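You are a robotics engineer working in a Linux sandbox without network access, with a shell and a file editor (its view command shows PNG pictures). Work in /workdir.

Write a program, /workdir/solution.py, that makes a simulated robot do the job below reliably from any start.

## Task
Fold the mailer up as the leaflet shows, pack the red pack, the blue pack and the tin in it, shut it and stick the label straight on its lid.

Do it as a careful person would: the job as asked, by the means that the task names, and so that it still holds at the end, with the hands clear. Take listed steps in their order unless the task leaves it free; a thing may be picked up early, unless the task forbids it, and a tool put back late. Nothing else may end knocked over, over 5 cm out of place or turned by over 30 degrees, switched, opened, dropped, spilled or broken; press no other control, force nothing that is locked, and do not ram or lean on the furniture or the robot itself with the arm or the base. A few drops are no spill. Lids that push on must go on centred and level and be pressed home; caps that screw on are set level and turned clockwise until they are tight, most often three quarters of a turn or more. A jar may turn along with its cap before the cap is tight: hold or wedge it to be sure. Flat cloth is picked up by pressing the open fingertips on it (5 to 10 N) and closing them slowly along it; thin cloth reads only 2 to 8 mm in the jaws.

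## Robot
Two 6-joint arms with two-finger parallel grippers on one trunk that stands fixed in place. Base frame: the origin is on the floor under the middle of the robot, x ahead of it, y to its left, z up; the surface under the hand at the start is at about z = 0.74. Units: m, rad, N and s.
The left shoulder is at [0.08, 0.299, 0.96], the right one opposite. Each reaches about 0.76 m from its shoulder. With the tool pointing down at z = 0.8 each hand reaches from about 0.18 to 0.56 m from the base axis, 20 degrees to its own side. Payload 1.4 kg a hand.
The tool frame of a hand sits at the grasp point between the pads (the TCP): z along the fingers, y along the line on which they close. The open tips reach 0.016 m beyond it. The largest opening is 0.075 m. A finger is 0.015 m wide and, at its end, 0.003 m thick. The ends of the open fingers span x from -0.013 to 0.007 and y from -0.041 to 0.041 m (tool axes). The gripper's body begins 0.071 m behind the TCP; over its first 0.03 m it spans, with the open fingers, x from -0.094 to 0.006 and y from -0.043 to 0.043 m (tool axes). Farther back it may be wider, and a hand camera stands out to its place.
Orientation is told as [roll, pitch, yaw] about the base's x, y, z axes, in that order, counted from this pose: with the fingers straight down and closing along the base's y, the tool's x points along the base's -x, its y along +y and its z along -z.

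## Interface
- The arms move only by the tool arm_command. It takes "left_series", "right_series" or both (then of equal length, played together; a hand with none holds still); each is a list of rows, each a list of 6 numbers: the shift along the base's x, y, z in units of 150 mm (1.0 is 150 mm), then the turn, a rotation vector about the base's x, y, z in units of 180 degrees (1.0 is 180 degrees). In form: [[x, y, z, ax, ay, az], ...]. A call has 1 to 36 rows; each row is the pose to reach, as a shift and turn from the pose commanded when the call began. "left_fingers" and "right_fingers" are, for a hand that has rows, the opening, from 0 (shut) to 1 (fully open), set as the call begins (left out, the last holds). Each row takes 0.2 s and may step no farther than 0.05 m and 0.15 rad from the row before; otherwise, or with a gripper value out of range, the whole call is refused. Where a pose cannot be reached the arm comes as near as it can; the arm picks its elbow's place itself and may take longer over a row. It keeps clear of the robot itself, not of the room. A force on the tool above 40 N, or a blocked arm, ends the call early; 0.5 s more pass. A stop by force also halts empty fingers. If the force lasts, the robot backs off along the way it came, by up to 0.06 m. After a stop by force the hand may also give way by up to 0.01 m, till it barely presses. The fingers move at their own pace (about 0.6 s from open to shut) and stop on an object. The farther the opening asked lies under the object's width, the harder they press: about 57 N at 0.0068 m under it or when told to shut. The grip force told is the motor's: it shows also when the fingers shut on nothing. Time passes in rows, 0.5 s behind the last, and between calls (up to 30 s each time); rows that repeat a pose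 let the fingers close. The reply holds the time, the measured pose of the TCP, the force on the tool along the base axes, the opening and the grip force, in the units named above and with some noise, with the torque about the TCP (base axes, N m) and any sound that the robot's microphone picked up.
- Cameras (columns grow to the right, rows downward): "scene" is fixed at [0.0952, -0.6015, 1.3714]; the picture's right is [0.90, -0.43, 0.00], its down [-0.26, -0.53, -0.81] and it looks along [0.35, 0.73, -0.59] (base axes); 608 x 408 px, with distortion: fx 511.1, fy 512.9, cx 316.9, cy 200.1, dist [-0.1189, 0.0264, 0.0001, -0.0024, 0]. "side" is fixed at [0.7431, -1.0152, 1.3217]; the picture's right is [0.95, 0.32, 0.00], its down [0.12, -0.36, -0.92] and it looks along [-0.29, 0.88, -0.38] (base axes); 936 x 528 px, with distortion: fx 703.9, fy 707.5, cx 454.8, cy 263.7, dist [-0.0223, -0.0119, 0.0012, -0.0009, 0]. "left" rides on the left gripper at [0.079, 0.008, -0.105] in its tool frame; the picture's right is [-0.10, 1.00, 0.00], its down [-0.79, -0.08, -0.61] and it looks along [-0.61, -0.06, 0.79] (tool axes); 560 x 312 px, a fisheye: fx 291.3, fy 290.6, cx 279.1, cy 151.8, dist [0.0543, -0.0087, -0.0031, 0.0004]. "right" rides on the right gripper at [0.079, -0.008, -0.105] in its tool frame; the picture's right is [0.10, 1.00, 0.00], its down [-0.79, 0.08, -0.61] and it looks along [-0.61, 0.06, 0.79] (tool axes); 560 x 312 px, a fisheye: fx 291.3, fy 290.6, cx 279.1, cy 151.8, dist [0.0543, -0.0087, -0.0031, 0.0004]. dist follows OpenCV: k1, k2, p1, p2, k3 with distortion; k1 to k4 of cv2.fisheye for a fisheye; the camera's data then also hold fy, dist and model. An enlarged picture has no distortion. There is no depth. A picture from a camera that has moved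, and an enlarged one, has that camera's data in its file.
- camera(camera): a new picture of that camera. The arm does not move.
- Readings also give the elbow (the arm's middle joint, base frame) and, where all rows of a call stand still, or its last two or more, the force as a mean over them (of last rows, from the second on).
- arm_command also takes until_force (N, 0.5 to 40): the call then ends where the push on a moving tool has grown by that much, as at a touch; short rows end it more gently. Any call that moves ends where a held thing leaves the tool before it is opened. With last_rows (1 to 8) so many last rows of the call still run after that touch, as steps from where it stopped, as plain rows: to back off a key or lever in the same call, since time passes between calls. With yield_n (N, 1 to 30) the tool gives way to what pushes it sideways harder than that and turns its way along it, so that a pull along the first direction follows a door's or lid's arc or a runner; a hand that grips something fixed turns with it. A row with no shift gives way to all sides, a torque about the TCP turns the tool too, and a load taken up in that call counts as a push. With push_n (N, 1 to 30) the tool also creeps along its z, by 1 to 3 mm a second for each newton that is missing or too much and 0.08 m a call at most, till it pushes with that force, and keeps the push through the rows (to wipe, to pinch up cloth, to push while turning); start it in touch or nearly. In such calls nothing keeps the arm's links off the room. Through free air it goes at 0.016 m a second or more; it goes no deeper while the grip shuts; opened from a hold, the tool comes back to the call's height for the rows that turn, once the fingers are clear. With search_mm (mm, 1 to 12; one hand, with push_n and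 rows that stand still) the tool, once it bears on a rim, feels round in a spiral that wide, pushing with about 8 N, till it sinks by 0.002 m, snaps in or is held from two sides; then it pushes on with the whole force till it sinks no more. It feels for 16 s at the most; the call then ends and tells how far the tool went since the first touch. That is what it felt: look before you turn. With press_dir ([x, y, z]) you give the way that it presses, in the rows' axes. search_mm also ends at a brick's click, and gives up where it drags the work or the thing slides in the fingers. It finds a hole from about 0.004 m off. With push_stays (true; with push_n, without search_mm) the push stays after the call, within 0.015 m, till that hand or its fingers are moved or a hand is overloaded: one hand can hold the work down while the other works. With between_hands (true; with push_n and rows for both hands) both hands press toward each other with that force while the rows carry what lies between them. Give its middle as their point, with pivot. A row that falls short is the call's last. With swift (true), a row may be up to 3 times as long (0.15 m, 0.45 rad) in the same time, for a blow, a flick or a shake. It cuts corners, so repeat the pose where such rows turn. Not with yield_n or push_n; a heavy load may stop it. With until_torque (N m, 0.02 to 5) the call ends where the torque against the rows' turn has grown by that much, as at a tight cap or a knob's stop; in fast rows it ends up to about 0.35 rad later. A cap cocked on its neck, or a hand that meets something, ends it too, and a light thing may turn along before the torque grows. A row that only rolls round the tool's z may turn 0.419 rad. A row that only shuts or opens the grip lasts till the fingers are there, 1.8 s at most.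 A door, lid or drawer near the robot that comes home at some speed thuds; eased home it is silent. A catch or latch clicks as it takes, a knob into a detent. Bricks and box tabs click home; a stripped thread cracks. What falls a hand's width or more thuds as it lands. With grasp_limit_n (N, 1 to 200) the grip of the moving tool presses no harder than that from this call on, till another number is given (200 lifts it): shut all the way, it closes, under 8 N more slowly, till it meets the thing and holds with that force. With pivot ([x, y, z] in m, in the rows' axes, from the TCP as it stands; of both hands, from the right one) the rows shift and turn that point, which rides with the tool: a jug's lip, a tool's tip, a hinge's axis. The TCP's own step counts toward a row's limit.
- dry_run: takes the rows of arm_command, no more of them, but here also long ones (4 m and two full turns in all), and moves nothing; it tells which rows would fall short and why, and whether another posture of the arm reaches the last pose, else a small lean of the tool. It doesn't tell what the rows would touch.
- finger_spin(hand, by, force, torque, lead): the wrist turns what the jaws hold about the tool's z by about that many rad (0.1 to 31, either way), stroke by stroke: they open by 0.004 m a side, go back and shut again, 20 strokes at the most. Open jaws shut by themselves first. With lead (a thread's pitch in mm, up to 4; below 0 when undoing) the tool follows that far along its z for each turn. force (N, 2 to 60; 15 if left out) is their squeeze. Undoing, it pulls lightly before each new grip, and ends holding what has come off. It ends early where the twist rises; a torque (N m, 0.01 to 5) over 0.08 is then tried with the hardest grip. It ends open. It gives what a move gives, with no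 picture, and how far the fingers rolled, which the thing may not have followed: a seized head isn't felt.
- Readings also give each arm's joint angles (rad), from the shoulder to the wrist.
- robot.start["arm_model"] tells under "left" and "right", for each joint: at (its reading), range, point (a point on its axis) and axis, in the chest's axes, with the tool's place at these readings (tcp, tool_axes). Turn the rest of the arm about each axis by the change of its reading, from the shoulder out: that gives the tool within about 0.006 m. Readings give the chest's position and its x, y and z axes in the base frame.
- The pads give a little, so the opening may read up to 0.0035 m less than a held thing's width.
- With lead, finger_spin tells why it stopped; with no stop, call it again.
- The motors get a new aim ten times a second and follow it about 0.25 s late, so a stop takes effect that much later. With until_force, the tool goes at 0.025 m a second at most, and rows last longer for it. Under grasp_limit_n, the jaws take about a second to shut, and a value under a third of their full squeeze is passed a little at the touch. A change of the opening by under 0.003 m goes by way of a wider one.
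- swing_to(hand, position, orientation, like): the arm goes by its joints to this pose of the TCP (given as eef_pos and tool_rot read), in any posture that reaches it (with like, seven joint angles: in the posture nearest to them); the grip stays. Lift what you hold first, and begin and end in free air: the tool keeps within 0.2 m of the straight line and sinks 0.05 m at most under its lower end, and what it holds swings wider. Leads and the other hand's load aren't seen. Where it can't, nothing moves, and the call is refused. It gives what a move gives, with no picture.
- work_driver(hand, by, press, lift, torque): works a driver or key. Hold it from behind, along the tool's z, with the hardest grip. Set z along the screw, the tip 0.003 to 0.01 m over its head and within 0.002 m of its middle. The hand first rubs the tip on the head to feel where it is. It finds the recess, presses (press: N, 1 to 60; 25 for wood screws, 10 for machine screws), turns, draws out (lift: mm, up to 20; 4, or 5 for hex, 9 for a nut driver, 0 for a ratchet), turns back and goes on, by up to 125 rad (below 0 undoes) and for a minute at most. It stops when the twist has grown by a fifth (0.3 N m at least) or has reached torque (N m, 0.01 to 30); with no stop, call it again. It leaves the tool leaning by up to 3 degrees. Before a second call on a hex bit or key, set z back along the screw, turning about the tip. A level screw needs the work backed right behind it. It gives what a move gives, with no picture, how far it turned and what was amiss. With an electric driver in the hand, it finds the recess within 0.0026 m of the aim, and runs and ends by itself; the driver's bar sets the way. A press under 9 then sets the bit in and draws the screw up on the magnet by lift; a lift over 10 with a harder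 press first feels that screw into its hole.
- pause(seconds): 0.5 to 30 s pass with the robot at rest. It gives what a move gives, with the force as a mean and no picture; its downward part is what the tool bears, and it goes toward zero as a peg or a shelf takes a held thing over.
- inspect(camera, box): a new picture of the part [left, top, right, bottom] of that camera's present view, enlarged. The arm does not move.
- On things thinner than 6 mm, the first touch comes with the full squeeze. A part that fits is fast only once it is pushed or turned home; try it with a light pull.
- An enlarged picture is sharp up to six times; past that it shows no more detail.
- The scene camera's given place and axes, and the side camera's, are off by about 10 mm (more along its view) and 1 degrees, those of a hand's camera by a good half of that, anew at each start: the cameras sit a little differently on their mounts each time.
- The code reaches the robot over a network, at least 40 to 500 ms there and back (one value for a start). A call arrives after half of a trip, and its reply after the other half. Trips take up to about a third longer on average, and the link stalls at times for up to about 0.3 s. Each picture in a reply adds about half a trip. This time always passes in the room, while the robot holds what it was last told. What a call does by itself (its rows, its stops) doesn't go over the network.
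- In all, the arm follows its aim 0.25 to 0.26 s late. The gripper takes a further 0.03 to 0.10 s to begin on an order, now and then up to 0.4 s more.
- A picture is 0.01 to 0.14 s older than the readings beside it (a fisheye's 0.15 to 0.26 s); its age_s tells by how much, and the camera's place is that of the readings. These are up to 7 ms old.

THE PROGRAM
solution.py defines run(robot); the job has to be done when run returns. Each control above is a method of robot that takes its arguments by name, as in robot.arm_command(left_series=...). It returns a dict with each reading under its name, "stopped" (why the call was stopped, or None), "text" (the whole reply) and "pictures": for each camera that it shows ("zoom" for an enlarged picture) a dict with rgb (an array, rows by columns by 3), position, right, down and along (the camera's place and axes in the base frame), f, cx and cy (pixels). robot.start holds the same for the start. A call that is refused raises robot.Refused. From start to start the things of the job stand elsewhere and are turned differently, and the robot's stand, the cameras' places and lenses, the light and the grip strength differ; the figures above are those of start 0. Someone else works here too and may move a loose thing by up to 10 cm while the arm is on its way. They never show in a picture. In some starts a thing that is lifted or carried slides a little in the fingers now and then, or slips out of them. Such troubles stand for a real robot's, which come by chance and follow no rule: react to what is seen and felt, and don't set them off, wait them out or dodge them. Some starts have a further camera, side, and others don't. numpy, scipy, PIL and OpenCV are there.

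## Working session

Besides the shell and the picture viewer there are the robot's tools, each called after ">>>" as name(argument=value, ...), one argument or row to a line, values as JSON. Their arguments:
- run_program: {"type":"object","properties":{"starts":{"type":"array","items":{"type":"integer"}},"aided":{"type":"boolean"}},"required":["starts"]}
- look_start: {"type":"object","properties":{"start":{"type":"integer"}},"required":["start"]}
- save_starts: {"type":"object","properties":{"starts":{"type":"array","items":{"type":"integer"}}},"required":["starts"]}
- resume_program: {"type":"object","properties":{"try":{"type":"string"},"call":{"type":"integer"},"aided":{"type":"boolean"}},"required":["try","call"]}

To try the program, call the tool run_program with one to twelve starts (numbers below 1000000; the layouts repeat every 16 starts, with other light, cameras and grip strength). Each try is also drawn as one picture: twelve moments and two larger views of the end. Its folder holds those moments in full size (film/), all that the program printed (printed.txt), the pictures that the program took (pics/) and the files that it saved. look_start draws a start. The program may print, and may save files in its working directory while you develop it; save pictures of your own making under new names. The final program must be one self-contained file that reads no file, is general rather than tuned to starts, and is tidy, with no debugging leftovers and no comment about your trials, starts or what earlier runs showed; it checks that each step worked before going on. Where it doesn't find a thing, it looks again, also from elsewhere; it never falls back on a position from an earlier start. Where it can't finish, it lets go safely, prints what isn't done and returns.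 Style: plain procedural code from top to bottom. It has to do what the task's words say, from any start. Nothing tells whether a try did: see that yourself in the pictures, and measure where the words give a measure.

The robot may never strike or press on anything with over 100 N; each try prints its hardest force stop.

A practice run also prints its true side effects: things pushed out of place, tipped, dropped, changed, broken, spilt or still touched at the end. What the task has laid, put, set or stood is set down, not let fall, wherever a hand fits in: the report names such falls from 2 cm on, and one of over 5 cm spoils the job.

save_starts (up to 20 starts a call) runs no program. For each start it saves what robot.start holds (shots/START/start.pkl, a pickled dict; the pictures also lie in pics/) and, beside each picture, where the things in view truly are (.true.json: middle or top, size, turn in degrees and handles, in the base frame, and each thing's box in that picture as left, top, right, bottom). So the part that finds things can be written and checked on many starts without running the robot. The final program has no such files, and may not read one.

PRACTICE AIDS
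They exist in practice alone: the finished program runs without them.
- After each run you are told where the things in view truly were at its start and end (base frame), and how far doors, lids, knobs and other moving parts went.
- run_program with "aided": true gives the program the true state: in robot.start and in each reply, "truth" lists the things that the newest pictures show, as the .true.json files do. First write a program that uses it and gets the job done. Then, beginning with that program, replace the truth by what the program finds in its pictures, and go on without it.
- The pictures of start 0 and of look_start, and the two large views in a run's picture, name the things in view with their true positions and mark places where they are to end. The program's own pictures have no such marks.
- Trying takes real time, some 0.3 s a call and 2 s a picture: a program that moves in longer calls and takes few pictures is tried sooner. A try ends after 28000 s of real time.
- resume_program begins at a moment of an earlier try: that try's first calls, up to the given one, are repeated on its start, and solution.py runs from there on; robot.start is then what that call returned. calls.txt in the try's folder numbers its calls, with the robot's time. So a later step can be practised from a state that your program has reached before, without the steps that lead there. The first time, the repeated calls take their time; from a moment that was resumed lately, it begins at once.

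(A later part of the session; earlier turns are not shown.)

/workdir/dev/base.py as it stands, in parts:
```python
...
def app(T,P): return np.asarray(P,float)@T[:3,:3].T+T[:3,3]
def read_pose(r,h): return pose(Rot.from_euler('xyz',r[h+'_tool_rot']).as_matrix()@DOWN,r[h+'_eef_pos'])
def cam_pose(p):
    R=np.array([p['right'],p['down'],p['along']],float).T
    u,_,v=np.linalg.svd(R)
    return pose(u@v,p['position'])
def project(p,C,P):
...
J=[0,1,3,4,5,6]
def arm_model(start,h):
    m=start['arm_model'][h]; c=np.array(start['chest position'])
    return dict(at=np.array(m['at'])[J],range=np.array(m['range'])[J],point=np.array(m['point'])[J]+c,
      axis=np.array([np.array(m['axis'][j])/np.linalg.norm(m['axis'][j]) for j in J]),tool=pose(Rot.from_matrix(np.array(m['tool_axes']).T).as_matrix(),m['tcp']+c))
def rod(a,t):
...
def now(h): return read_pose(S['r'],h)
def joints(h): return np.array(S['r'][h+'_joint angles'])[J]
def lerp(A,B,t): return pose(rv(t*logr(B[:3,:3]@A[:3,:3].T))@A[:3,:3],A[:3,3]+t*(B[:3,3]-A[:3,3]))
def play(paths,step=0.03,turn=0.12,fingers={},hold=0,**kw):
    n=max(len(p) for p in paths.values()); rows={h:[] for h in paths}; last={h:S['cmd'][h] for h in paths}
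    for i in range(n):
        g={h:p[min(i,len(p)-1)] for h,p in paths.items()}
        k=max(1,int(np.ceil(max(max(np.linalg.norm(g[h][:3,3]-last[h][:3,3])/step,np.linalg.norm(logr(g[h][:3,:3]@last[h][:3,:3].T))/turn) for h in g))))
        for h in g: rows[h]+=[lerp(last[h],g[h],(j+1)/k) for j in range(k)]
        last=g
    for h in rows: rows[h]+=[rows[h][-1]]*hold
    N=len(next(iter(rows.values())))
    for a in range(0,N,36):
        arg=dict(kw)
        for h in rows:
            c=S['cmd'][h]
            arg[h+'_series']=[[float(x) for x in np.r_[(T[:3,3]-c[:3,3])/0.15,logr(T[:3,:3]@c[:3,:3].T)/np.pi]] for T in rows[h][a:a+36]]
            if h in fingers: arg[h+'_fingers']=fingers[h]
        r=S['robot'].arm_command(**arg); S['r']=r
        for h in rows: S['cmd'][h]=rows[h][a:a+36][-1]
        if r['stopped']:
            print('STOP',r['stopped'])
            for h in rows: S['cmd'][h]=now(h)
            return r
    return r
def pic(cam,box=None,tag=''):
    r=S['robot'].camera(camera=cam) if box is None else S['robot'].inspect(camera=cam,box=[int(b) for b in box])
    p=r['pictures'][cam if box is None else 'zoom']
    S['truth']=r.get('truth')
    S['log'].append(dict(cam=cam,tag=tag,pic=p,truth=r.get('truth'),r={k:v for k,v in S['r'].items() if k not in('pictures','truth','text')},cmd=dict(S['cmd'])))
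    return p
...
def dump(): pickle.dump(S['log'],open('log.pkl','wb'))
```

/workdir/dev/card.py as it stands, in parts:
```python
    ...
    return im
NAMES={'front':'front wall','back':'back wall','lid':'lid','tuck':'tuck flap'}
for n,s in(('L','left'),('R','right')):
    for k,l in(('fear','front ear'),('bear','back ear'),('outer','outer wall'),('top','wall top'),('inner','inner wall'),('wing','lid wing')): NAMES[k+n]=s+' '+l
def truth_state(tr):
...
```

View /workdir/tmp/a.png

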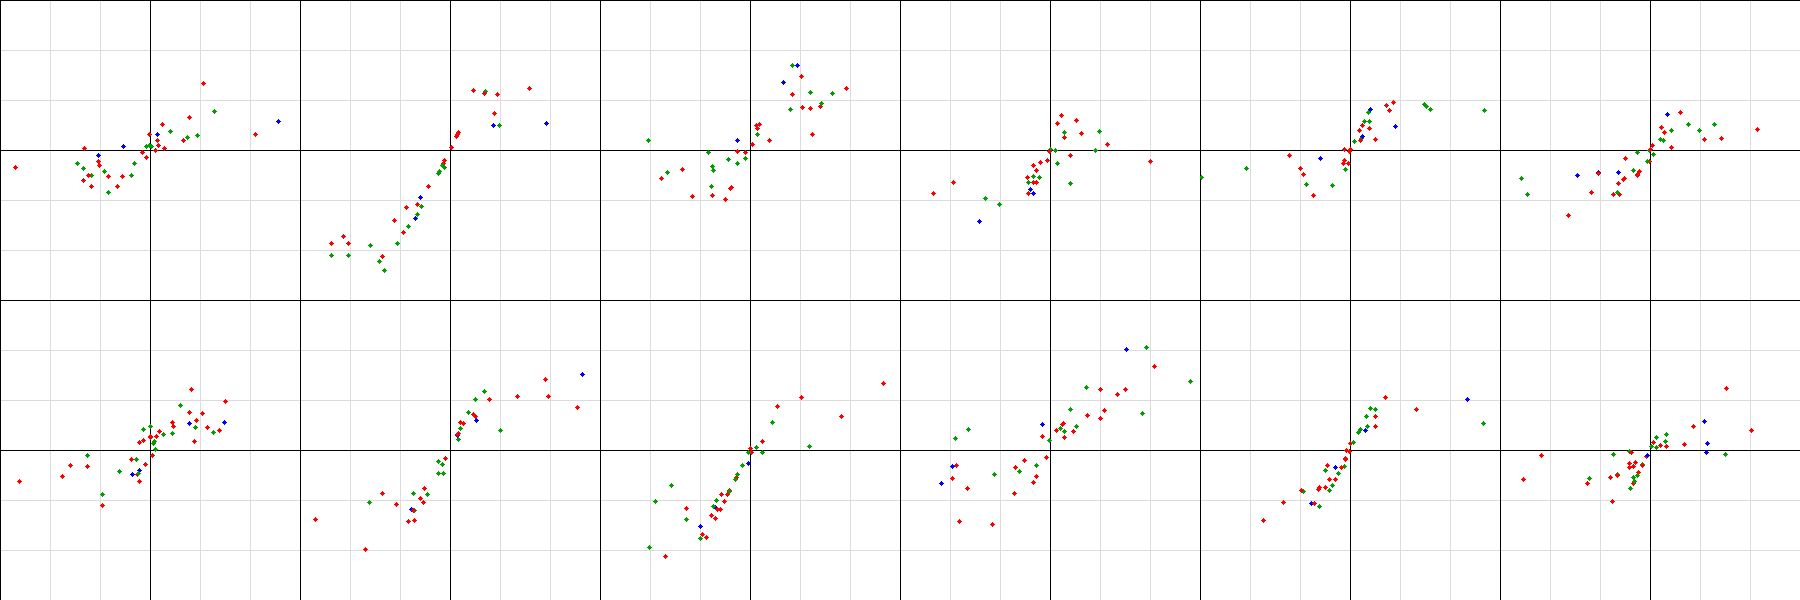

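```bash
cd /workdir && mkdir -p src && cat > src/a_core.py <<'E'
"""Fold a roll-end mailer, pack it, shut it and label it."""
import cv2
import numpy as np
from scipy.optimize import least_squares
from scipy.spatial.transform import Rotation

HANDS = ('left', 'right')
TABLE = 0.74
HALF = 0.0015                                # half the card's thickness
DOWN = np.diag([-1.0, 1.0, -1.0])            # the tool's axes with the fingers straight down
JOINTS = [0, 1, 3, 4, 5, 6]                  # the readings that belong to real joints
TIP = np.array([0.0005, 0.0, 0.016])         # the middle of the fingers' ends, in the tool frame
DEAD_BAND = np.radians([0.28, 0.7, 0.55, 0.45, 0.4, 0.35])
S = {}                                       # all that is known of the robot and the scene


class Trouble(Exception):
    """A step that did not work."""


# ---------------------------------------------------------------- geometry

def turn(axis, degrees):
    return Rotation.from_rotvec(np.radians(degrees) * np.asarray(axis, float)).as_matrix()


def rx(degrees):
    return turn([1, 0, 0], degrees)


def ry(degrees):
    return turn([0, 1, 0], degrees)


def rz(degrees):
    return turn([0, 0, 1], degrees)


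def pose(R, p):
    T = np.eye(4)
    T[:3, :3], T[:3, 3] = R, p
    return T


def shift(p):
    return pose(np.eye(3), p)


def inv(T):
    return pose(T[:3, :3].T, -T[:3, :3].T @ T[:3, 3])


def app(T, points):
    return np.asarray(points, float) @ T[:3, :3].T + T[:3, 3]


def unit(v):
    return np.asarray(v, float) / (np.linalg.norm(v, axis=-1, keepdims=True) + 1e-12)


def nudge(x, about):
    """A small shift x[:3] and turn x[3:] about a point."""
    R = Rotation.from_rotvec(x[3:]).as_matrix()
    return pose(R, about - R @ about + x[:3])


def between(A, B):
    """The shift and the rotation vector that lead from pose(s) A to pose(s) B."""
    R = B[..., :3, :3] @ np.swapaxes(A[..., :3, :3], -1, -2)
    return np.concatenate([B[..., :3, 3] - A[..., :3, 3], Rotation.from_matrix(R).as_rotvec()], -1)


def blend(A, B, t):
    return nudge(t * between(A, B), A[:3, 3]) @ A


def heading(T):
    return np.degrees(np.arctan2(T[1, 0], T[0, 0]))


def wrap(degrees, period=360):
    return (degrees + period / 2) % period - period / 2


# ---------------------------------------------------------------- arms

def make_arm(start, hand):
    """The arm's model; its errors are zero until it is calibrated."""
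    m, chest = start['arm_model'][hand], np.array(start['chest position'])
    axis = unit(np.array(m['axis'])[JOINTS])
    arm = dict(at=np.array(m['at'])[JOINTS], range=np.array(m['range'])[JOINTS], axis=axis,
               point=np.array(m['point'])[JOINTS] + chest, skew=np.array([np.cross(np.eye(3), a) for a in axis]),
               tcp=pose(Rotation.from_matrix(np.array(m['tool_axes']).T).as_matrix(), m['tcp'] + chest),
               base=np.eye(4), offset=np.zeros(6), sag=np.zeros(6), tip=shift(TIP), lead=np.zeros(6), opening=0.075)
    arm['sent'] = read_pose(start, hand)
    arm['mount'] = inv(arm['sent'] @ arm['tip']) @ camera_pose(start['pictures'][hand])
    arm['aim'] = arm['at'].copy()
    return arm


def read_pose(reply, hand):
    return pose(Rotation.from_euler('xyz', reply[hand + '_tool_rot']).as_matrix() @ DOWN, reply[hand + '_eef_pos'])


def chain(arm, q):
    """For joint angles (..., 6): the TCP pose, and each joint's axis and a point on it."""
    q = np.asarray(q)
    T = np.broadcast_to(np.eye(4), q.shape[:-1] + (4, 4))
    axes, points = [], []
    for i in range(6):
        a, K, p = (q[..., i] - arm['at'][i])[..., None, None], arm['skew'][i], arm['point'][i]
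        axes.append(T[..., :3, :3] @ arm['axis'][i])
        points.append(T[..., :3, :3] @ p + T[..., :3, 3])
        step = np.zeros(T.shape)
        step[..., :3, :3] = np.eye(3) + np.sin(a) * K + (1 - np.cos(a)) * (K @ K)
        step[..., :3, 3], step[..., 3, 3] = p - step[..., :3, :3] @ p, 1
        T = T @ step
    return T @ arm['tcp'], np.stack(axes, -2), np.stack(points, -2)


def gravity_load(arm, q):
    """Roughly the torque that the arm's own weight puts on each joint."""
    T, axes, p = chain(arm, q)
    wrist, grip = (T @ [-0.044, 0, -0.165, 1])[..., :3], (T @ [-0.04, 0, -0.095, 1])[..., :3]
    middles = np.stack([p[..., 0, :], (p[..., 1, :] + p[..., 2, :]) / 2, (p[..., 2, :] + p[..., 3, :]) / 2,
                        p[..., 4, :], wrist, grip], -2)
    beyond = np.triu(np.ones((6, 6))) * [0, 1.4, 1.0, 0.45, 0.4, 0.7]
    lever = beyond @ middles - beyond.sum(1)[:, None] * p
    return (np.cross(lever, [0, 0, -9.81]) * axes).sum(-1)


def tip_pose(arm, q):
    """Where the fingertips truly are at these joint readings."""
    return arm['base'] @ chain(arm, q + arm['offset'] + arm['sag'] * gravity_load(arm, q))[0] @ arm['tip']


def solve_chain(arm, goal, q, rounds=40):
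    """Joint angles for TCP pose(s), and how far they fall short."""
    q = np.broadcast_to(q, goal.shape[:-2] + (6,)).copy()
    weight = np.array([1, 1, 1, 0.2, 0.2, 0.2])
    low, high = arm['range'][:, 0] - 0.3, arm['range'][:, 1] + 0.3
    low[2] = 0.35
    for _ in range(rounds):
        T, axes, points = chain(arm, q)
        miss = between(T, goal) * weight
        if np.abs(miss).max() < 2e-5:
            break
        Jt = np.concatenate([np.cross(axes, T[..., None, :3, 3] - points), axes], -1) * weight
        step = np.linalg.solve(Jt @ np.swapaxes(Jt, -1, -2) + 1e-4 * np.eye(6), Jt @ miss[..., None])[..., 0]
        q = np.clip(q + step * np.minimum(1, 0.4 / (np.abs(step).max(-1, keepdims=True) + 1e-9)), low, high)
    return q, np.linalg.norm(miss, axis=-1)


def solve(hand, goal, q=None):
    """Joint readings that put the fingertips at the pose(s), and the room left to the joints' ends (rad)."""
    arm = S[hand]
    q, miss = solve_chain(arm, inv(arm['base']) @ np.asarray(goal) @ inv(arm['tip']),
                          np.array([0.5, 0.5, 1.7, 0.6, 1.57, 0.0]) if q is None else q)
    q = q - arm['offset'] - arm['sag'] * gravity_load(arm, q)
    room = np.minimum(np.minimum(q - arm['range'][:, 0], arm['range'][:, 1] - q).min(-1), q[..., 2] - 0.45)
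    return q, np.where(miss < 1e-3, room, -0.5 - 10 * miss)


def joints(hand):
    """The present joint readings, sharpened by the finer reading of the tool's pose."""
    reply = S['reply']
    return solve_chain(S[hand], read_pose(reply, hand), np.array(reply[hand + '_joint angles'])[JOINTS], 3)[0]


def where(hand):
    return tip_pose(S[hand], joints(hand))


def aimed(hand):
    return tip_pose(S[hand], S[hand]['aim'])


def send(commands, **options):
    """Play rows of joint commands; a stop or a row out of reach is Trouble."""
    series = {h: np.concatenate([[S[h]['sent']], chain(S[h], np.array(q))[0]]) for h, q in commands.items()}
    rows = {h: [] for h in series}
    for i in range(len(next(iter(commands.values())))):
        steps = np.array([between(T[i], T[i + 1]) for T in series.values()])
        parts = 1 + int(max(np.linalg.norm(steps[:, :3], axis=1).max() / 0.049,
                            np.linalg.norm(steps[:, 3:], axis=1).max() / 0.148))
        for h, T in series.items():
            rows[h] += [blend(T[i], T[i + 1], (k + 1) / parts) for k in range(parts)]
    for first in range(0, len(next(iter(rows.values()))), 36):
        call = dict(options)
        for h in rows:
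            part = np.array(rows[h][first:first + 36])
            call[h + '_series'] = (between(S[h]['sent'], part) / ([0.15] * 3 + [np.pi] * 3)).tolist()
            call[h + '_fingers'] = float(np.clip(S[h]['opening'] / 0.075, 0, 1))
            S[h]['sent'] = part[-1]
        reply = S['reply'] = S['robot'].arm_command(**call)
        short = [f'{key}: {reply[key]}' for key in reply if 'out of reach' in key]
        if reply['stopped'] or short:
            for h in rows:
                S[h].update(sent=read_pose(reply, h), aim=joints(h), lead=np.zeros(6))
            raise Trouble(f"the arm stopped ({reply['stopped'] or short[0]})")


def follow(tracks, wait=0, **options):
    """Run along joint tracks, with each command leading by the joint's dead band."""
    commands = {}
    for h, track in tracks.items():
        arm, commands[h] = S[h], []
        for q in list(track) + [track[-1]] * wait:
            arm['lead'] = np.clip(arm['lead'] + 4 * (q - arm['aim']), -DEAD_BAND, DEAD_BAND)
            arm['aim'] = q
            commands[h].append(np.clip(q + arm['lead'], arm['range'][:, 0] + 0.003, arm['range'][:, 1] - 0.003))
    send(commands, **options)


def move(paths, speed=0.1, spin=0.6, **options):
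    """Take the fingertips of one or both hands along straight lines through lists of poses."""
    last = {h: aimed(h) for h in paths}
    rows = {h: [] for h in paths}
    for i in range(max(map(len, paths.values()))):
        goal = {h: path[min(i, len(path) - 1)] for h, path in paths.items()}
        steps = np.array([between(last[h], goal[h]) for h in paths])
        count = 1 + int(5 * max(np.linalg.norm(steps[:, :3], axis=1).max() / speed,
                                np.linalg.norm(steps[:, 3:], axis=1).max() / spin))
        for h in paths:
            rows[h] += [blend(last[h], goal[h], (k + 1) / count) for k in range(count)]
        last = goal
    tracks = {}
    for h in paths:
        tracks[h], room = solve(h, rows[h], S[h]['aim'])
        if room.min() < -0.1:
            raise Trouble(f'the {h} hand cannot reach {rows[h][room.argmin()][:3, 3].round(3)}')
    follow(tracks, **options)


def settle(hands, within=0.0012, rounds=3):
    """In free air, correct the commands until the fingertips are where they are aimed."""
    for _ in range(rounds):
        commands = {}
        for h in hands:
            arm = S[h]
            if np.linalg.norm(between(where(h), aimed(h))[:3]) > within:
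                miss = arm['aim'] - joints(h)
                pull = np.clip((arm['lead'] + miss) * np.sign(miss), 0.7 * DEAD_BAND, 3 * DEAD_BAND) * np.sign(miss)
                arm['lead'] = np.where(np.abs(miss) > 0.0015, pull, arm['lead'])
                commands[h] = [np.clip(arm['aim'] + arm['lead'], arm['range'][:, 0] + 0.003, arm['range'][:, 1] - 0.003)]
        if not commands:
            break
        send(commands)


def fingers(openings, **options):
    for h, opening in openings.items():
        S[h]['opening'] = opening
    follow({h: [S[h]['aim']] for h in openings}, wait=2, **options)


# ---------------------------------------------------------------- cameras

def camera_pose(picture):
    R = Rotation.from_matrix(np.array([picture['right'], picture['down'], picture['along']], float).T)
    return pose(R.as_matrix(), picture['position'])


def look(camera):
    """A new picture, with the camera's calibrated pose under 'pose'."""
    picture = S['robot'].camera(camera=camera)['pictures'][camera]
    picture['camera'] = camera
    picture['joints'] = {h: joints(h) for h in HANDS}
    picture['widths'] = {h: S['reply'][h + '_width'] for h in HANDS}
    if camera in HANDS:
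        picture['pose'] = where(camera) @ S[camera]['mount']
    else:
        picture['pose'] = S['fixed'].setdefault(camera, camera_pose(picture))
    return picture


def project(picture, points, C=None):
    X = app(inv(picture['pose'] if C is None else C), points)
    if picture.get('model') == 'fisheye':
        r = np.hypot(X[..., 0], X[..., 1]) + 1e-12
        t = np.arctan2(r, X[..., 2])
        scale = t * np.polyval(list(picture['dist'])[::-1] + [1], np.minimum(t * t, 2.5)) / r
        x, y = X[..., 0] * scale, X[..., 1] * scale
    else:
        k1, k2, p1, p2, k3 = picture.get('dist', np.zeros(5))
        x, y = X[..., 0] / np.maximum(X[..., 2], 1e-3), X[..., 1] / np.maximum(X[..., 2], 1e-3)
        r2 = np.minimum(x * x + y * y, 1.0)
        scale = 1 + r2 * (k1 + r2 * (k2 + r2 * k3))
        x, y = x * scale + 2 * p1 * x * y + p2 * (r2 + 2 * x * x), y * scale + p1 * (r2 + 2 * y * y) + 2 * p2 * x * y
    return np.stack([picture['f'] * x + picture['cx'], picture.get('fy', picture['f']) * y + picture['cy']], -1)


def in_view(picture, pixels, margin=3):
    return ((pixels > margin) & (pixels < np.array(picture['rgb'].shape[1::-1]) - 1 - margin)).all(-1)


def sample(image, pixels):
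    pixels = pixels.astype(np.float32)
    return cv2.remap(image, pixels[..., 0], pixels[..., 1], cv2.INTER_LINEAR, borderMode=cv2.BORDER_REPLICATE)


def smooth(picture):
    if 'smooth' not in picture:
        picture['smooth'] = cv2.GaussianBlur(picture['rgb'].astype(np.float32), (0, 0), 0.7)
    return picture['smooth']


def level_grid(low, high, cell, z):
    """Points of a level plane, with x along the rows and y along the columns."""
    x, y = np.meshgrid(np.arange(low[0], high[0], cell), np.arange(low[1], high[1], cell), indexing='ij')
    return np.stack([x, y, np.full(x.shape, z)], -1)


def plan_view(picture, grid):
    """The picture's colours at a grid of points, and which of them it sees."""
    pixels = project(picture, grid)
    return sample(smooth(picture), pixels), in_view(picture, pixels)
E
cat > src/b_card.py <<'E'
# ---------------------------------------------------------------- the mailer's shape
# Its frame: origin in the middle of the floor, u toward the lid, v to the left, w up.

def make_panels():
    """name: (parent, point on the crease, the crease's axis, outline), in mm on the flat blank."""
    def mirrored(half):
        return half + [(u, -v) for u, v in half[::-1]]
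    ear = [(59.5, 92.5), (111.5, 92.5), (110, 119), (96.3, 143.8), (63.5, 143.8), (59.5, 139.8)]
    inner = [(53.3, 160.5), (50.7, 215.2), (40, 215.2), (37.5, 218), (21.5, 218), (19, 215.2)]
    panels = {
        'floor': (None, (0, 0), (1, 0), mirrored([(56.5, 95.8), (-56.5, 95.8)])),
        'front': ('floor', (-56.5, 0), (0, 1),
                  mirrored([(-56.5, 92.5), (-113.8, 92.5), (-113.8, 10.3), (-106.5, 7.3), (-103.7, 2)])),
        'back': ('floor', (56.5, 0), (0, -1), mirrored([(114.3, 92.5), (56.5, 92.5)])),
        'lid': ('back', (114.3, 0), (0, -1), mirrored([(223.8, 84.3), (114.3, 84.3)])),
        'tuck': ('lid', (223.8, 0), (0, -1), mirrored([(275, 58), (272, 69), (264, 77), (253, 79.5), (223.8, 79.5)]))}
    for side, s in (('L', 1), ('R', -1)):
        for name, parent, v, shape in (
                ('front ear', 'front', 92.5, [(-u, v) for u, v in ear[::-1]]),
                ('back ear', 'back', 92.5, ear),
                ('outer', 'floor', 95.8, [(56, 95.8), (57.8, 99), (57.8, 153.8), (-57.8, 153.8), (-57.8, 99), (-56, 95.8)]),
                ('top', 'outer ' + side, 153.8, [(53.4, 153.8), (53.4, 160.5), (-53.4, 160.5), (-53.4, 153.8)]),
                ('inner', 'top ' + side, 160.5, inner + [(-u, v) for u, v in inner[::-1]]),
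                ('wing', 'lid', 84.3, [(216.5, 84.3), (199, 132.5), (162.5, 132.5), (143, 120), (131, 110.5),
                                       (123, 101.5), (119, 93), (117, 84.3)])):
            panels[name + ' ' + side] = (parent, (0, s * v), (s, 0), [(a, s * b) for a, b in shape][::s])
    return panels


PANELS = make_panels()


def make_rim(step=4):
    """Points along all panels' outlines: place, outward normal, panel, and whether it is the blank's outer edge."""
    shapes = [np.float32(panel[3]) for panel in PANELS.values()]
    rim = []
    for index, shape in enumerate(shapes):
        for a, b in zip(shape, np.roll(shape, -1, 0)):
            count, normal = int(np.linalg.norm(b - a) / step), unit([b[1] - a[1], a[0] - b[0]])
            for k in range(count):
                p = a + (k + 0.5) / count * (b - a)
                free = all(cv2.pointPolygonTest(other, (p + 3.5 * normal).tolist(), False) < 0 for other in shapes)
                rim.append((np.append(p, 0) / 1000, np.append(normal, 0), index, free))
    return [np.array(column) for column in zip(*rim)]


RIM, RIM_NORMAL, RIM_PANEL, RIM_FREE = make_rim()


def lying(x, y, degrees):
    return pose(rz(degrees), [x, y, TABLE + HALF])


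def panel_frames(box, angles):
    """For each panel, the motion that takes it from the flat blank to its place."""
    frames = {'floor': box}
    for name, (parent, point, axis, _) in list(PANELS.items())[1:]:
        fold = np.radians(angles.get(name, 0)) * np.array([0, 0, 0, *axis, 0])
        frames[name] = frames[parent] @ nudge(fold, np.array([*point, 0]) / 1000)
    return frames


# ---------------------------------------------------------------- finding the blank

def brownness(rgb):
    return np.log((rgb[..., 0] + 8) / (rgb[..., 2] + 8))


def match_blank(picture):
    """The blank's rough pose, from the brown patch that it makes on the table, and the share of it that is seen."""
    cell = 0.005
    grid = level_grid((0.0, -0.6), (1.0, 0.6), cell, TABLE)
    rgb, seen = plan_view(picture, grid)
    hue = (rgb[..., 1] - rgb[..., 2]) / np.maximum(rgb[..., 0] - rgb[..., 2], 1)
    brown = brownness(rgb)
    plain = np.percentile(brown[seen & (rgb[..., 1] > 90)], 40)
    card = np.clip((brown - plain - 0.15) / 0.15, 0, 1) * seen * (hue > 0.25) * (hue < 0.85)
    best = (-np.inf, None)
    for angle in range(0, 360, 3):
        stencil = np.zeros((121, 121), np.float32)
        for panel in PANELS.values():
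            corners = np.array(panel[3]) @ rz(angle)[:2, :2].T / 1000 / cell + 60
            cv2.fillPoly(stencil, [np.int32(corners[:, ::-1] * 16)], 1.0, shift=4)
        weights = (2 * stencil - cv2.dilate(stencil, np.ones((9, 9)))) / stencil.sum()
        score = cv2.filter2D(card.astype(np.float32), -1, weights, borderType=cv2.BORDER_CONSTANT)
        if score.max() > best[0]:
            best = (score.max(), lying(*grid[np.unravel_index(score.argmax(), score.shape)][:2], angle))
    return best[1], best[0]


def blank_edges(picture, C, box, reach):
    """Points of the flat blank's outline, the pixels where the picture shows them, and the edge's normals there."""
    points, outward = app(box, RIM[RIM_FREE]), RIM_NORMAL[RIM_FREE] @ box[:3, :3].T
    points[:, 2] -= HALF * np.sign(((C[:3, 3] - points) * outward).sum(1))
    pixels = project(picture, points, C)
    along = project(picture, points + 1e-3 * np.cross([0, 0, 1], outward), C) - pixels
    normals = unit(along[:, ::-1] * [-1, 1])
    steps = np.arange(-reach - 6, reach + 6.1, 0.5)
    profile = sample(smooth(picture), pixels[:, None] + steps[:, None] * normals[:, None])
    brown, rise = brownness(profile), np.gradient(profile[..., 2], axis=1)[:, 12:-12]
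    score = rise * np.clip((brown[:, :-24] - brown[:, 20:-4] - 0.08) / 0.1, 0, 1)
    i, k = np.arange(len(score)), np.clip(score.argmax(1), 1, score.shape[1] - 2)
    before, peak, after = rise[i, k - 1], rise[i, k], rise[i, k + 1]
    found = steps[12 + k] + np.clip(0.25 * (before - after) / (before - 2 * peak + after - 1e-6), -0.5, 0.5)
    hits = pixels + found[:, None] * normals
    good = (score[i, k] > 2.0) & in_view(picture, hits)
    return points[good], hits[good], normals[good]


def sight_blank(picture, box, reaches):
    """The camera pose from which a blank at 'box' looks as in this picture, the fit's weights, and its support."""
    start, x = picture['pose'], np.zeros(6)
    for reach in reaches:
        points, hits, normals = blank_edges(picture, nudge(x, start[:3, 3]) @ start, box, reach)

        def misses(x):
            off = project(picture, points, nudge(x, start[:3, 3]) @ start) - hits
            return np.r_[(off * normals).sum(1), x * reach / ([0.1] * 3 + [0.4] * 3)]
        fit = least_squares(misses, x, loss='cauchy', f_scale=reach / 5, x_scale=[0.001] * 3 + [0.005] * 3, max_nfev=12)
        x = fit.x
    weights = np.linalg.cholesky(np.linalg.inv(np.linalg.inv(fit.jac.T @ fit.jac + np.eye(6))
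                                               + np.diag([0.0005] * 3 + [0.0015] * 3) ** 2)).T
    return nudge(x, start[:3, 3]) @ start, weights, int((np.abs(fit.fun[:-6]) < 0.6).sum())
E
cat > dev/load.py <<'E'
import glob,pickle,time,json,os,sys
for _f in sorted(glob.glob('/workdir/src/[a-z]_*.py')): exec(compile(open(_f).read(),_f,'exec'))
np.set_printoptions(precision=2,suppress=True,linewidth=170)
def save(f,a): cv2.imwrite(f,np.ascontiguousarray(a[...,::-1]) if a.ndim==3 else a)
def tile(ims,n):
    h=max(i.shape[0] for i in ims);w=max(i.shape[1] for i in ims)
    W=np.zeros((h*((len(ims)+n-1)//n),w*n,3),np.uint8)
    for k,i in enumerate(ims): W[k//n*h:k//n*h+i.shape[0],k%n*w:k%n*w+i.shape[1]]=i if i.ndim==3 else i[...,None]
    return W
NAMES={'front':'front wall','back':'back wall','lid':'lid','tuck':'tuck flap'}
for _n,_s in(('L','left'),('R','right')):
    for _k,_l in(('front ear','front ear'),('back ear','back ear'),('outer','outer wall'),('top','wall top'),('inner','inner wall'),('wing','lid wing')): NAMES[_k+' '+_n]=_s+' '+_l
def truth_state(tr):
    T={t['name']:t for t in tr or []}; m=T.get('mailer')
    ang={k:T['mailer '+v]['now'] for k,v in NAMES.items() if 'mailer '+v in T}
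    if m is None: return None,ang
    a=m['yaw']+90
    if 'outer L' in ang and 'outer R' in ang:
        d=np.subtract(T['mailer left outer wall']['pivot'],T['mailer right outer wall']['pivot']); a+=np.clip(wrap(np.degrees(np.arctan2(-d[0],d[1]))-a),-.4,.4)
    return lying(m['centre'][0],m['centre'][1],a),ang
def shot(i):
    T={}
    for f in glob.glob(f'/workdir/shots/{i}/pics/*.true.json'): T.update({t['name']:t for t in json.load(open(f))['things']})
    return pickle.load(open(f'/workdir/shots/{i}/start.pkl','rb')),T
def draw(p,box,ang,C=None,col=(0,255,0),img=None):
    im=p['rgb'].copy() if img is None else img; F=panel_frames(box,ang)
    for i,n in enumerate(PANELS):
        uv=project(p,app(F[n],RIM[RIM_PANEL==i]),C); uv=np.int32(uv[in_view(p,uv,0)]+.5); im[uv[:,1],uv[:,0]]=col
    return im
E
cat > tmp/v.py <<'E'
exec(open('/workdir/dev/load.py').read())
def tip_pixel(gray,guess):
    x0,y0=np.int32(guess)-[22,22]
    w=cv2.resize(gray[y0:y0+56,x0:x0+44],None,fx=4,fy=4,interpolation=cv2.INTER_CUBIC)
    lo,hi=np.percentile(w[-40:],10),np.median(w[:60])
    n,lab=cv2.connectedComponents((w<(lo+hi)/2).astype(np.uint8))
    k=np.bincount(lab[-1],minlength=2)[1:].argmax()+1; ys,xs=np.nonzero(lab==k)
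    if len(ys)==0: return np.zeros(2),0
    return np.array([x0+(xs[ys<ys.min()+12].mean()+.5)/4-.5,y0+ys.min()/4-.5]),hi-lo
R=[]
for i in range(16):
    st,T=shot(i); M,_=truth_state(T.values())
    p=st['pictures']['scene'];p['pose']=camera_pose(p);t=time.time()
    B,sc=match_blank(p); C,W,n=sight_blank(p,B,(8,4,2,2))
    print(i,'%.2f'%sc,between(M,B)[:2]*1000,'%.1f'%wrap(heading(B)-heading(M)),n,'%.1fs'%(time.time()-t),end=' ')
    for h in HANDS:
        p=st['pictures'][h];arm=make_arm(st,h);C=arm['mount'];w=st[h+'_width']/2+.0012
        px=[tip_pixel(p['rgb'].astype(np.float32).mean(2),project(p,np.array([.005,s*w,0]),C)) for s in(-1,1)]
        o=least_squares(lambda x:(project(p,np.array([[0,-w,0],[0,w,0]])+x,C)-[px[0][0],px[1][0]]).ravel(),np.zeros(3))
        print(o.x*1000,'%.1f'%np.abs(o.fun).max(),end=' ')
        if np.abs(o.fun).max()<2: R.append(o.x*1000)
    print()
print(len(R),np.median(R,0),np.mean(R,0),np.std(R,0))
E
python3 tmp/v.py
```

```text
0 0.95 [-11.   0.] -0.6 344 0.5s [ 6.47 -2.8  -4.31] 0.7 [9.99 2.69 0.14] 1.6 
1 0.93 [ 9. -6.] -1.0 298 0.4s [4.78 1.61 0.98] 0.9 [4.5  0.9  1.93] 0.2 
2 0.88 [15. -3.] -1.8 329 0.4s [15.52 -3.91 -4.01] 5.7 [9.03 1.34 4.62] 0.2 
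3 0.93 [-14. -13.] 2.0 347 0.4s [ 4.38 -0.8  -6.55] 0.7 [ 2.16 -2.05 -1.15] 0.5 
4 0.92 [22. -5.] -2.0 360 0.4s [ 9.24 -7.89  7.25] 9.4 [3.47 4.49 5.44] 1.0 
5 0.93 [12.  9.] 1.0 341 0.4s [1.33 6.36 1.27] 0.5 [ 5.63 -4.37 -9.53] 0.1 
6 0.89 [-4. -1.] -1.6 324 0.4s [17.73  3.34 -7.63] 7.3 [ 3.83 -5.71  5.1 ] 0.1 
7 0.96 [-27.  -5.] 0.4 340 0.4s [8.8  6.55 2.93] 0.4 [ 3.1  -1.12  0.34] 0.1 
8 0.83 [ 4. 14.] 1.0 314 0.4s [-3.24 -3.32  3.7 ] 0.2 [ 4.29  5.42 -1.87] 0.4 
9 0.80 [ 8. 15.] 0.0 281 0.5s [ 0.46 -4.21 16.32] 15.9 [12.74  1.31 -4.94] 0.2 
10 0.95 [-16.   5.] 1.4 371 0.5s [15.19  0.4   0.21] 4.4 [12.56 -0.79  1.98] 8.0 
11 0.96 [-7.  2.] -1.0 362 0.5s [ 20.84  -0.37 -11.72] 8.3 [-1.38  1.56  2.57] 0.1 
12 0.93 [-12.   2.] -1.1 359 0.5s [10.67 -2.57 -6.1 ] 0.5 [ 6.24  1.1  -4.26] 0.8 
13 0.94 [ 2. 33.] -0.3 337 0.4s [11.18 -1.83  3.04] 0.5 [ 17.46  -0.84 -17.54] 1.6 
14 0.96 [-9.  1.] -0.3 360 0.4s [4.62 0.53 0.21] 0.2 [ 3.98 -4.56 -8.02] 0.1 
15 0.93 [-11.  -1.] -1.0 341 0.4s [  9.84   4.22 -16.22] 0.5 [  5.33  -2.75 -11.96] 0.2 
25 [4.78 0.53 0.14] [ 5.97  0.21 -2.41] [4.41 3.37 6.3 ]
```

```bash
cd /workdir && cat > src/c_calib.py <<'E'
# ---------------------------------------------------------------- calibration

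def side_of(hand):
    return 1 if hand == 'left' else -1


def other(hand):
    return 'right' if hand == 'left' else 'left'


def swing(goals, rate=0.9):
    """Go to joint readings along straight lines in joint space."""
    count = 2 + int(5 * max(np.abs(q - S[h]['aim']).max() for h, q in goals.items()) / rate)
    follow({h: np.linspace(S[h]['aim'], q, count)[1:] for h, q in goals.items()})


def parked(hand):
    return solve(hand, pose(rz(-20 * side_of(hand)) @ DOWN, [0.3, 0.38 * side_of(hand), 0.96]))[0]


def find_blank():
    """The blank's rough pose from a fixed camera, or failing that from a hand's."""
    for camera in [c for c in ('scene', 'side') if c in S['robot'].start['pictures']] + list(HANDS):
        box, share = match_blank(look(camera))
        if share > 0.5:
            return box
    raise Trouble('the flat mailer was not found')


def survey_postures(hand, box, count):
    """Widely different postures, well above all things, from which the hand's camera sees much of the blank."""
    s, rng = side_of(hand), np.random.default_rng(0)
    goals = np.array([pose(rz(-s * rng.uniform(-50, 130)) @ ry(rng.uniform(-40, 25)) @ rx(rng.uniform(-45, 45)) @ DOWN,
                           [rng.uniform(0.27, 0.52), s * rng.uniform(-0.08, 0.26), TABLE + rng.uniform(0.11, 0.15)])
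                      for _ in range(500)])
    q, room = solve(hand, goals)
    picture, rim = S['robot'].start['pictures'][hand], app(box, RIM[RIM_FREE])
    pixels = np.array([project(picture, rim, goal @ S[hand]['mount']) for goal in goals])
    seen = (in_view(picture, pixels, 15) & (pixels[..., 1] < 230)).mean(1) * (room > 0.12) * (q[:, 2] < 2.2)
    q = q[np.argsort(-seen)[:90]]
    chosen = [S[hand]['aim']]
    for _ in range(count):
        gaps = np.linalg.norm((q[:, None] - chosen) * [2, 1, 1, 1, 1.5, 0.7], axis=2).min(1)
        chosen.append(q[gaps.argmax()])
    return sorted(chosen[1:], key=lambda posture: posture[5])


def fingertip_pixels(hand, pictures):
    """Where the open fingers' near corners stand in the hand's pictures."""
    gray = np.percentile([smooth(p).mean(2) for p in pictures], 60, axis=0).astype(np.float32)
    corners = np.array([[0.005, s * (pictures[0]['widths'][hand] / 2 + 0.0012), 0] for s in (-1, 1)])
    pixels = []
    for x0, y0 in np.int32(project(pictures[0], corners, S[hand]['mount'])) - 30:
        window = cv2.resize(gray[y0:y0 + 65, x0:x0 + 60], None, fx=4, fy=4, interpolation=cv2.INTER_CUBIC)
        level = 0.6 * np.percentile(window[-30:], 10) + 0.4 * np.median(window[:60])
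        labels = cv2.connectedComponents(np.uint8(window < level))[1]
        rows, columns = np.nonzero(labels == np.bincount(labels[-1], minlength=2)[1:].argmax() + 1)
        pixels.append([x0 + columns[rows < rows.min() + 12].mean() / 4 - 0.375, y0 + rows.min() / 4 - 0.5])
    return corners, np.array(pixels)


def set_errors(hand, x):
    """Put 25 error values into the arm's model: base, joint offsets, sag, camera mount and fingertips."""
    arm = S[hand]
    arm['base'] = nudge(x[:6], arm['point'][0])
    arm['offset'], arm['sag'] = x[6:12], np.r_[0, x[12:16], 0]
    arm['tip'] = shift(TIP + x[22:25])
    arm['mount'] = nudge(x[16:22], arm['told mount'][:3, 3]) @ arm['told mount']


def fit_arms():
    """Fit both arms' errors, and the places where the blank lay, to all sightings of it."""
    spread = np.r_[[0.004] * 3, [0.012] * 3, np.radians([0.7, 0.7, 1, 2, 2, 2.5]), np.radians([0.05, 0.08, 0.3, 0.5]),
                   [0.005] * 3, [0.007] * 3, [0.001] * 3]
    usual = np.r_[np.zeros(12), np.radians([0.03, 0.12, 0.5, 0.9]), np.zeros(9)]
    boxes = S['blank places']

    def misses(x):
        places = np.array([lying(*(p * [0.02, 0.02, 3] + [b[0, 3], b[1, 3], heading(b)]))
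                           for p, b in zip(x[50:].reshape(-1, 3), boxes)])
        out = [x[:50], 0.2 * x[50:]]
        for hand, errors in zip(HANDS, x[:50].reshape(2, 25)):
            set_errors(hand, usual + errors * spread)
            arm = S[hand]
            q, place, seen_from, weights = map(np.array, zip(*arm['sightings']))
            off = between(places[place] @ seen_from, tip_pose(arm, q) @ arm['mount'])
            out.append((weights @ off[..., None]).ravel())
            corners, pixels = arm['fingertips']
            out.append((project(S['robot'].start['pictures'][hand], corners, arm['mount']) - pixels).ravel() / 0.3)
        return np.concatenate(out), places
    fit = least_squares(lambda x: misses(x)[0], np.zeros(50 + 3 * len(boxes)), max_nfev=4)
    fit = least_squares(lambda x: misses(x)[0], fit.x, loss='soft_l1', f_scale=2.0, max_nfev=4)
    S['blank places'] = list(misses(fit.x)[1])
    S['box'] = S['blank places'][-1]
    S['fit'] = fit.x, fit.fun, spread, usual  #DEV


def add_sighting(hand, reaches):
    picture = look(hand)
    C, weights, support = sight_blank(picture, S['blank places'][-1], reaches)
    print(hand, 'support', support)  #DEV
    if support > 70:
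        S[hand]['sightings'].append((picture['joints'][hand], len(S['blank places']) - 1,
                                     inv(S['blank places'][-1]) @ C, weights))
    return picture


def calibrate():
    """Use the flat blank as a target to learn where each hand and its camera truly are."""
    swing({h: parked(h) for h in HANDS})
    S['blank places'] = [find_blank()]
    for hand in HANDS:
        arm, pictures = S[hand], []
        arm['sightings'], arm['told mount'] = [], arm['mount']
        for q in survey_postures(hand, S['blank places'][-1], 8):
            swing({hand: q})
            S['reply'] = S['robot'].pause(seconds=0.5)
            pictures.append(add_sighting(hand, (36, 18, 8, 4, 2)))
        arm['fingertips'] = fingertip_pixels(hand, pictures)
        swing({hand: parked(hand)})
    fit_arms()


def begin(robot):
    S.clear()
    S.update(robot=robot, reply=robot.start, fixed={}, angles={})
    for hand in HANDS:
        S[hand] = make_arm(robot.start, hand)
E
cat >> dev/load.py <<'E'
class Counter:
    def __init__(s,robot,n=0,start=None): s.r=robot;s.n=n;s.start=start or robot.start;s.Refused=robot.Refused;s.truth=robot.start.get('truth')
    def __getattr__(s,k):
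        def f(**kw):
            s.n+=1; r=getattr(s.r,k)(**kw); s.truth=r.get('truth') or s.truth
            ex={a:b for a,b in r.items() if not a.startswith(('left_','right_','chest','left joints','right joints')) and a not in('text','time','truth','pictures','taken') and b}
            if ex and k!='inspect': print('   [call %d]'%s.n,ex)
            return r
        return f
LOG=[];T0=time.time()
def mark(name):
    d={k:v for k,v in S.items() if k!='robot'}; pickle.dump((d,S['robot'].n,S['robot'].start),open(f'state_{name}.pkl','wb'))
    print(f"MARK {name} call {S['robot'].n} t={S['reply']['time']} real={time.time()-T0:.0f}",flush=True)
class Fake:
    start={};Refused=Exception
def restore(robot,run,name):
    d,n,start=pickle.load(open(glob.glob(f'/workdir/runs/{run}*/state_{name}.pkl')[0],'rb')); S.clear();S.update(d); S['robot']=Counter(robot or Fake,n,start)
def tell(tag='',keys=None):
    M,a=truth_state(S['robot'].truth)
    m=[t for t in S['robot'].truth or [] if t['name']=='mailer']
    print(tag,'' if M is None else 'box d(%.0f %.0f %.1f) z%.0f tilt %s'%(*(app(inv(S['box']),M[:3,3])[:2]*1000),wrap(heading(M)-heading(S['box'])),m[0]['centre'][2]*1000,m[0]['tilt']),
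      {k:round(v) for k,v in a.items() if (abs(v)>0.6 if keys is None else k in keys)},flush=True)
def tip(h):
    B=inv(S['box']); return '%s at %s aim %s F %s'%(h[0],(app(B,where(h)[:3,3])*1000).round(1),(app(B,aimed(h)[:3,3])*1000).round(0),(B[:3,:3]@S['reply'][h+'_ft_force']).round(0))
FILM=[]
def snap(at=(0,0,30),rad=0.13,cam='scene',tag=''):
    p=dict(S['robot'].start['pictures'][cam]);p['pose']=camera_pose(p);P=app(S['box'],np.array(at)/1000)
    c=project(p,P); s=rad*p['f']/app(inv(p['pose']),P)[2]; H,W=p['rgb'].shape[:2]
    im=S['robot'].inspect(camera=cam,box=[int(max(0,c[0]-s)),int(max(0,c[1]-s)),int(min(W,c[0]+s)),int(min(H,c[1]+s))])['pictures']['zoom']['rgb']
    film(im,tag)
def film(im,tag=''):
    im=cv2.resize(im,(600,int(600*im.shape[0]/im.shape[1])),interpolation=cv2.INTER_AREA); cv2.putText(im,f'{len(FILM)} {tag}',(4,18),0,0.6,(255,0,0),2); FILM.append(im)
    k=(len(FILM)-1)//12; save(f'/workdir/tmp/film{k}.jpg',tile(FILM[12*k:],3))
E
cat > solution.py <<'E'
exec(open('/workdir/dev/load.py').read())
def run(robot):
    begin(Counter(robot))
    calibrate()
    x,f,sp,us=S['fit']; print('rms',f[53:].std(),np.abs(f).max())
    for e in x[:50].reshape(2,25):
        e=us+e*sp; print(e[:3]*1e3,np.degrees(e[3:6]),np.degrees(e[6:12]),np.degrees(e[12:16]),e[16:19]*1e3,np.degrees(e[19:22]),e[22:]*1e3)
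    tell();mark('cal')
E
```

```text
(no output)
```

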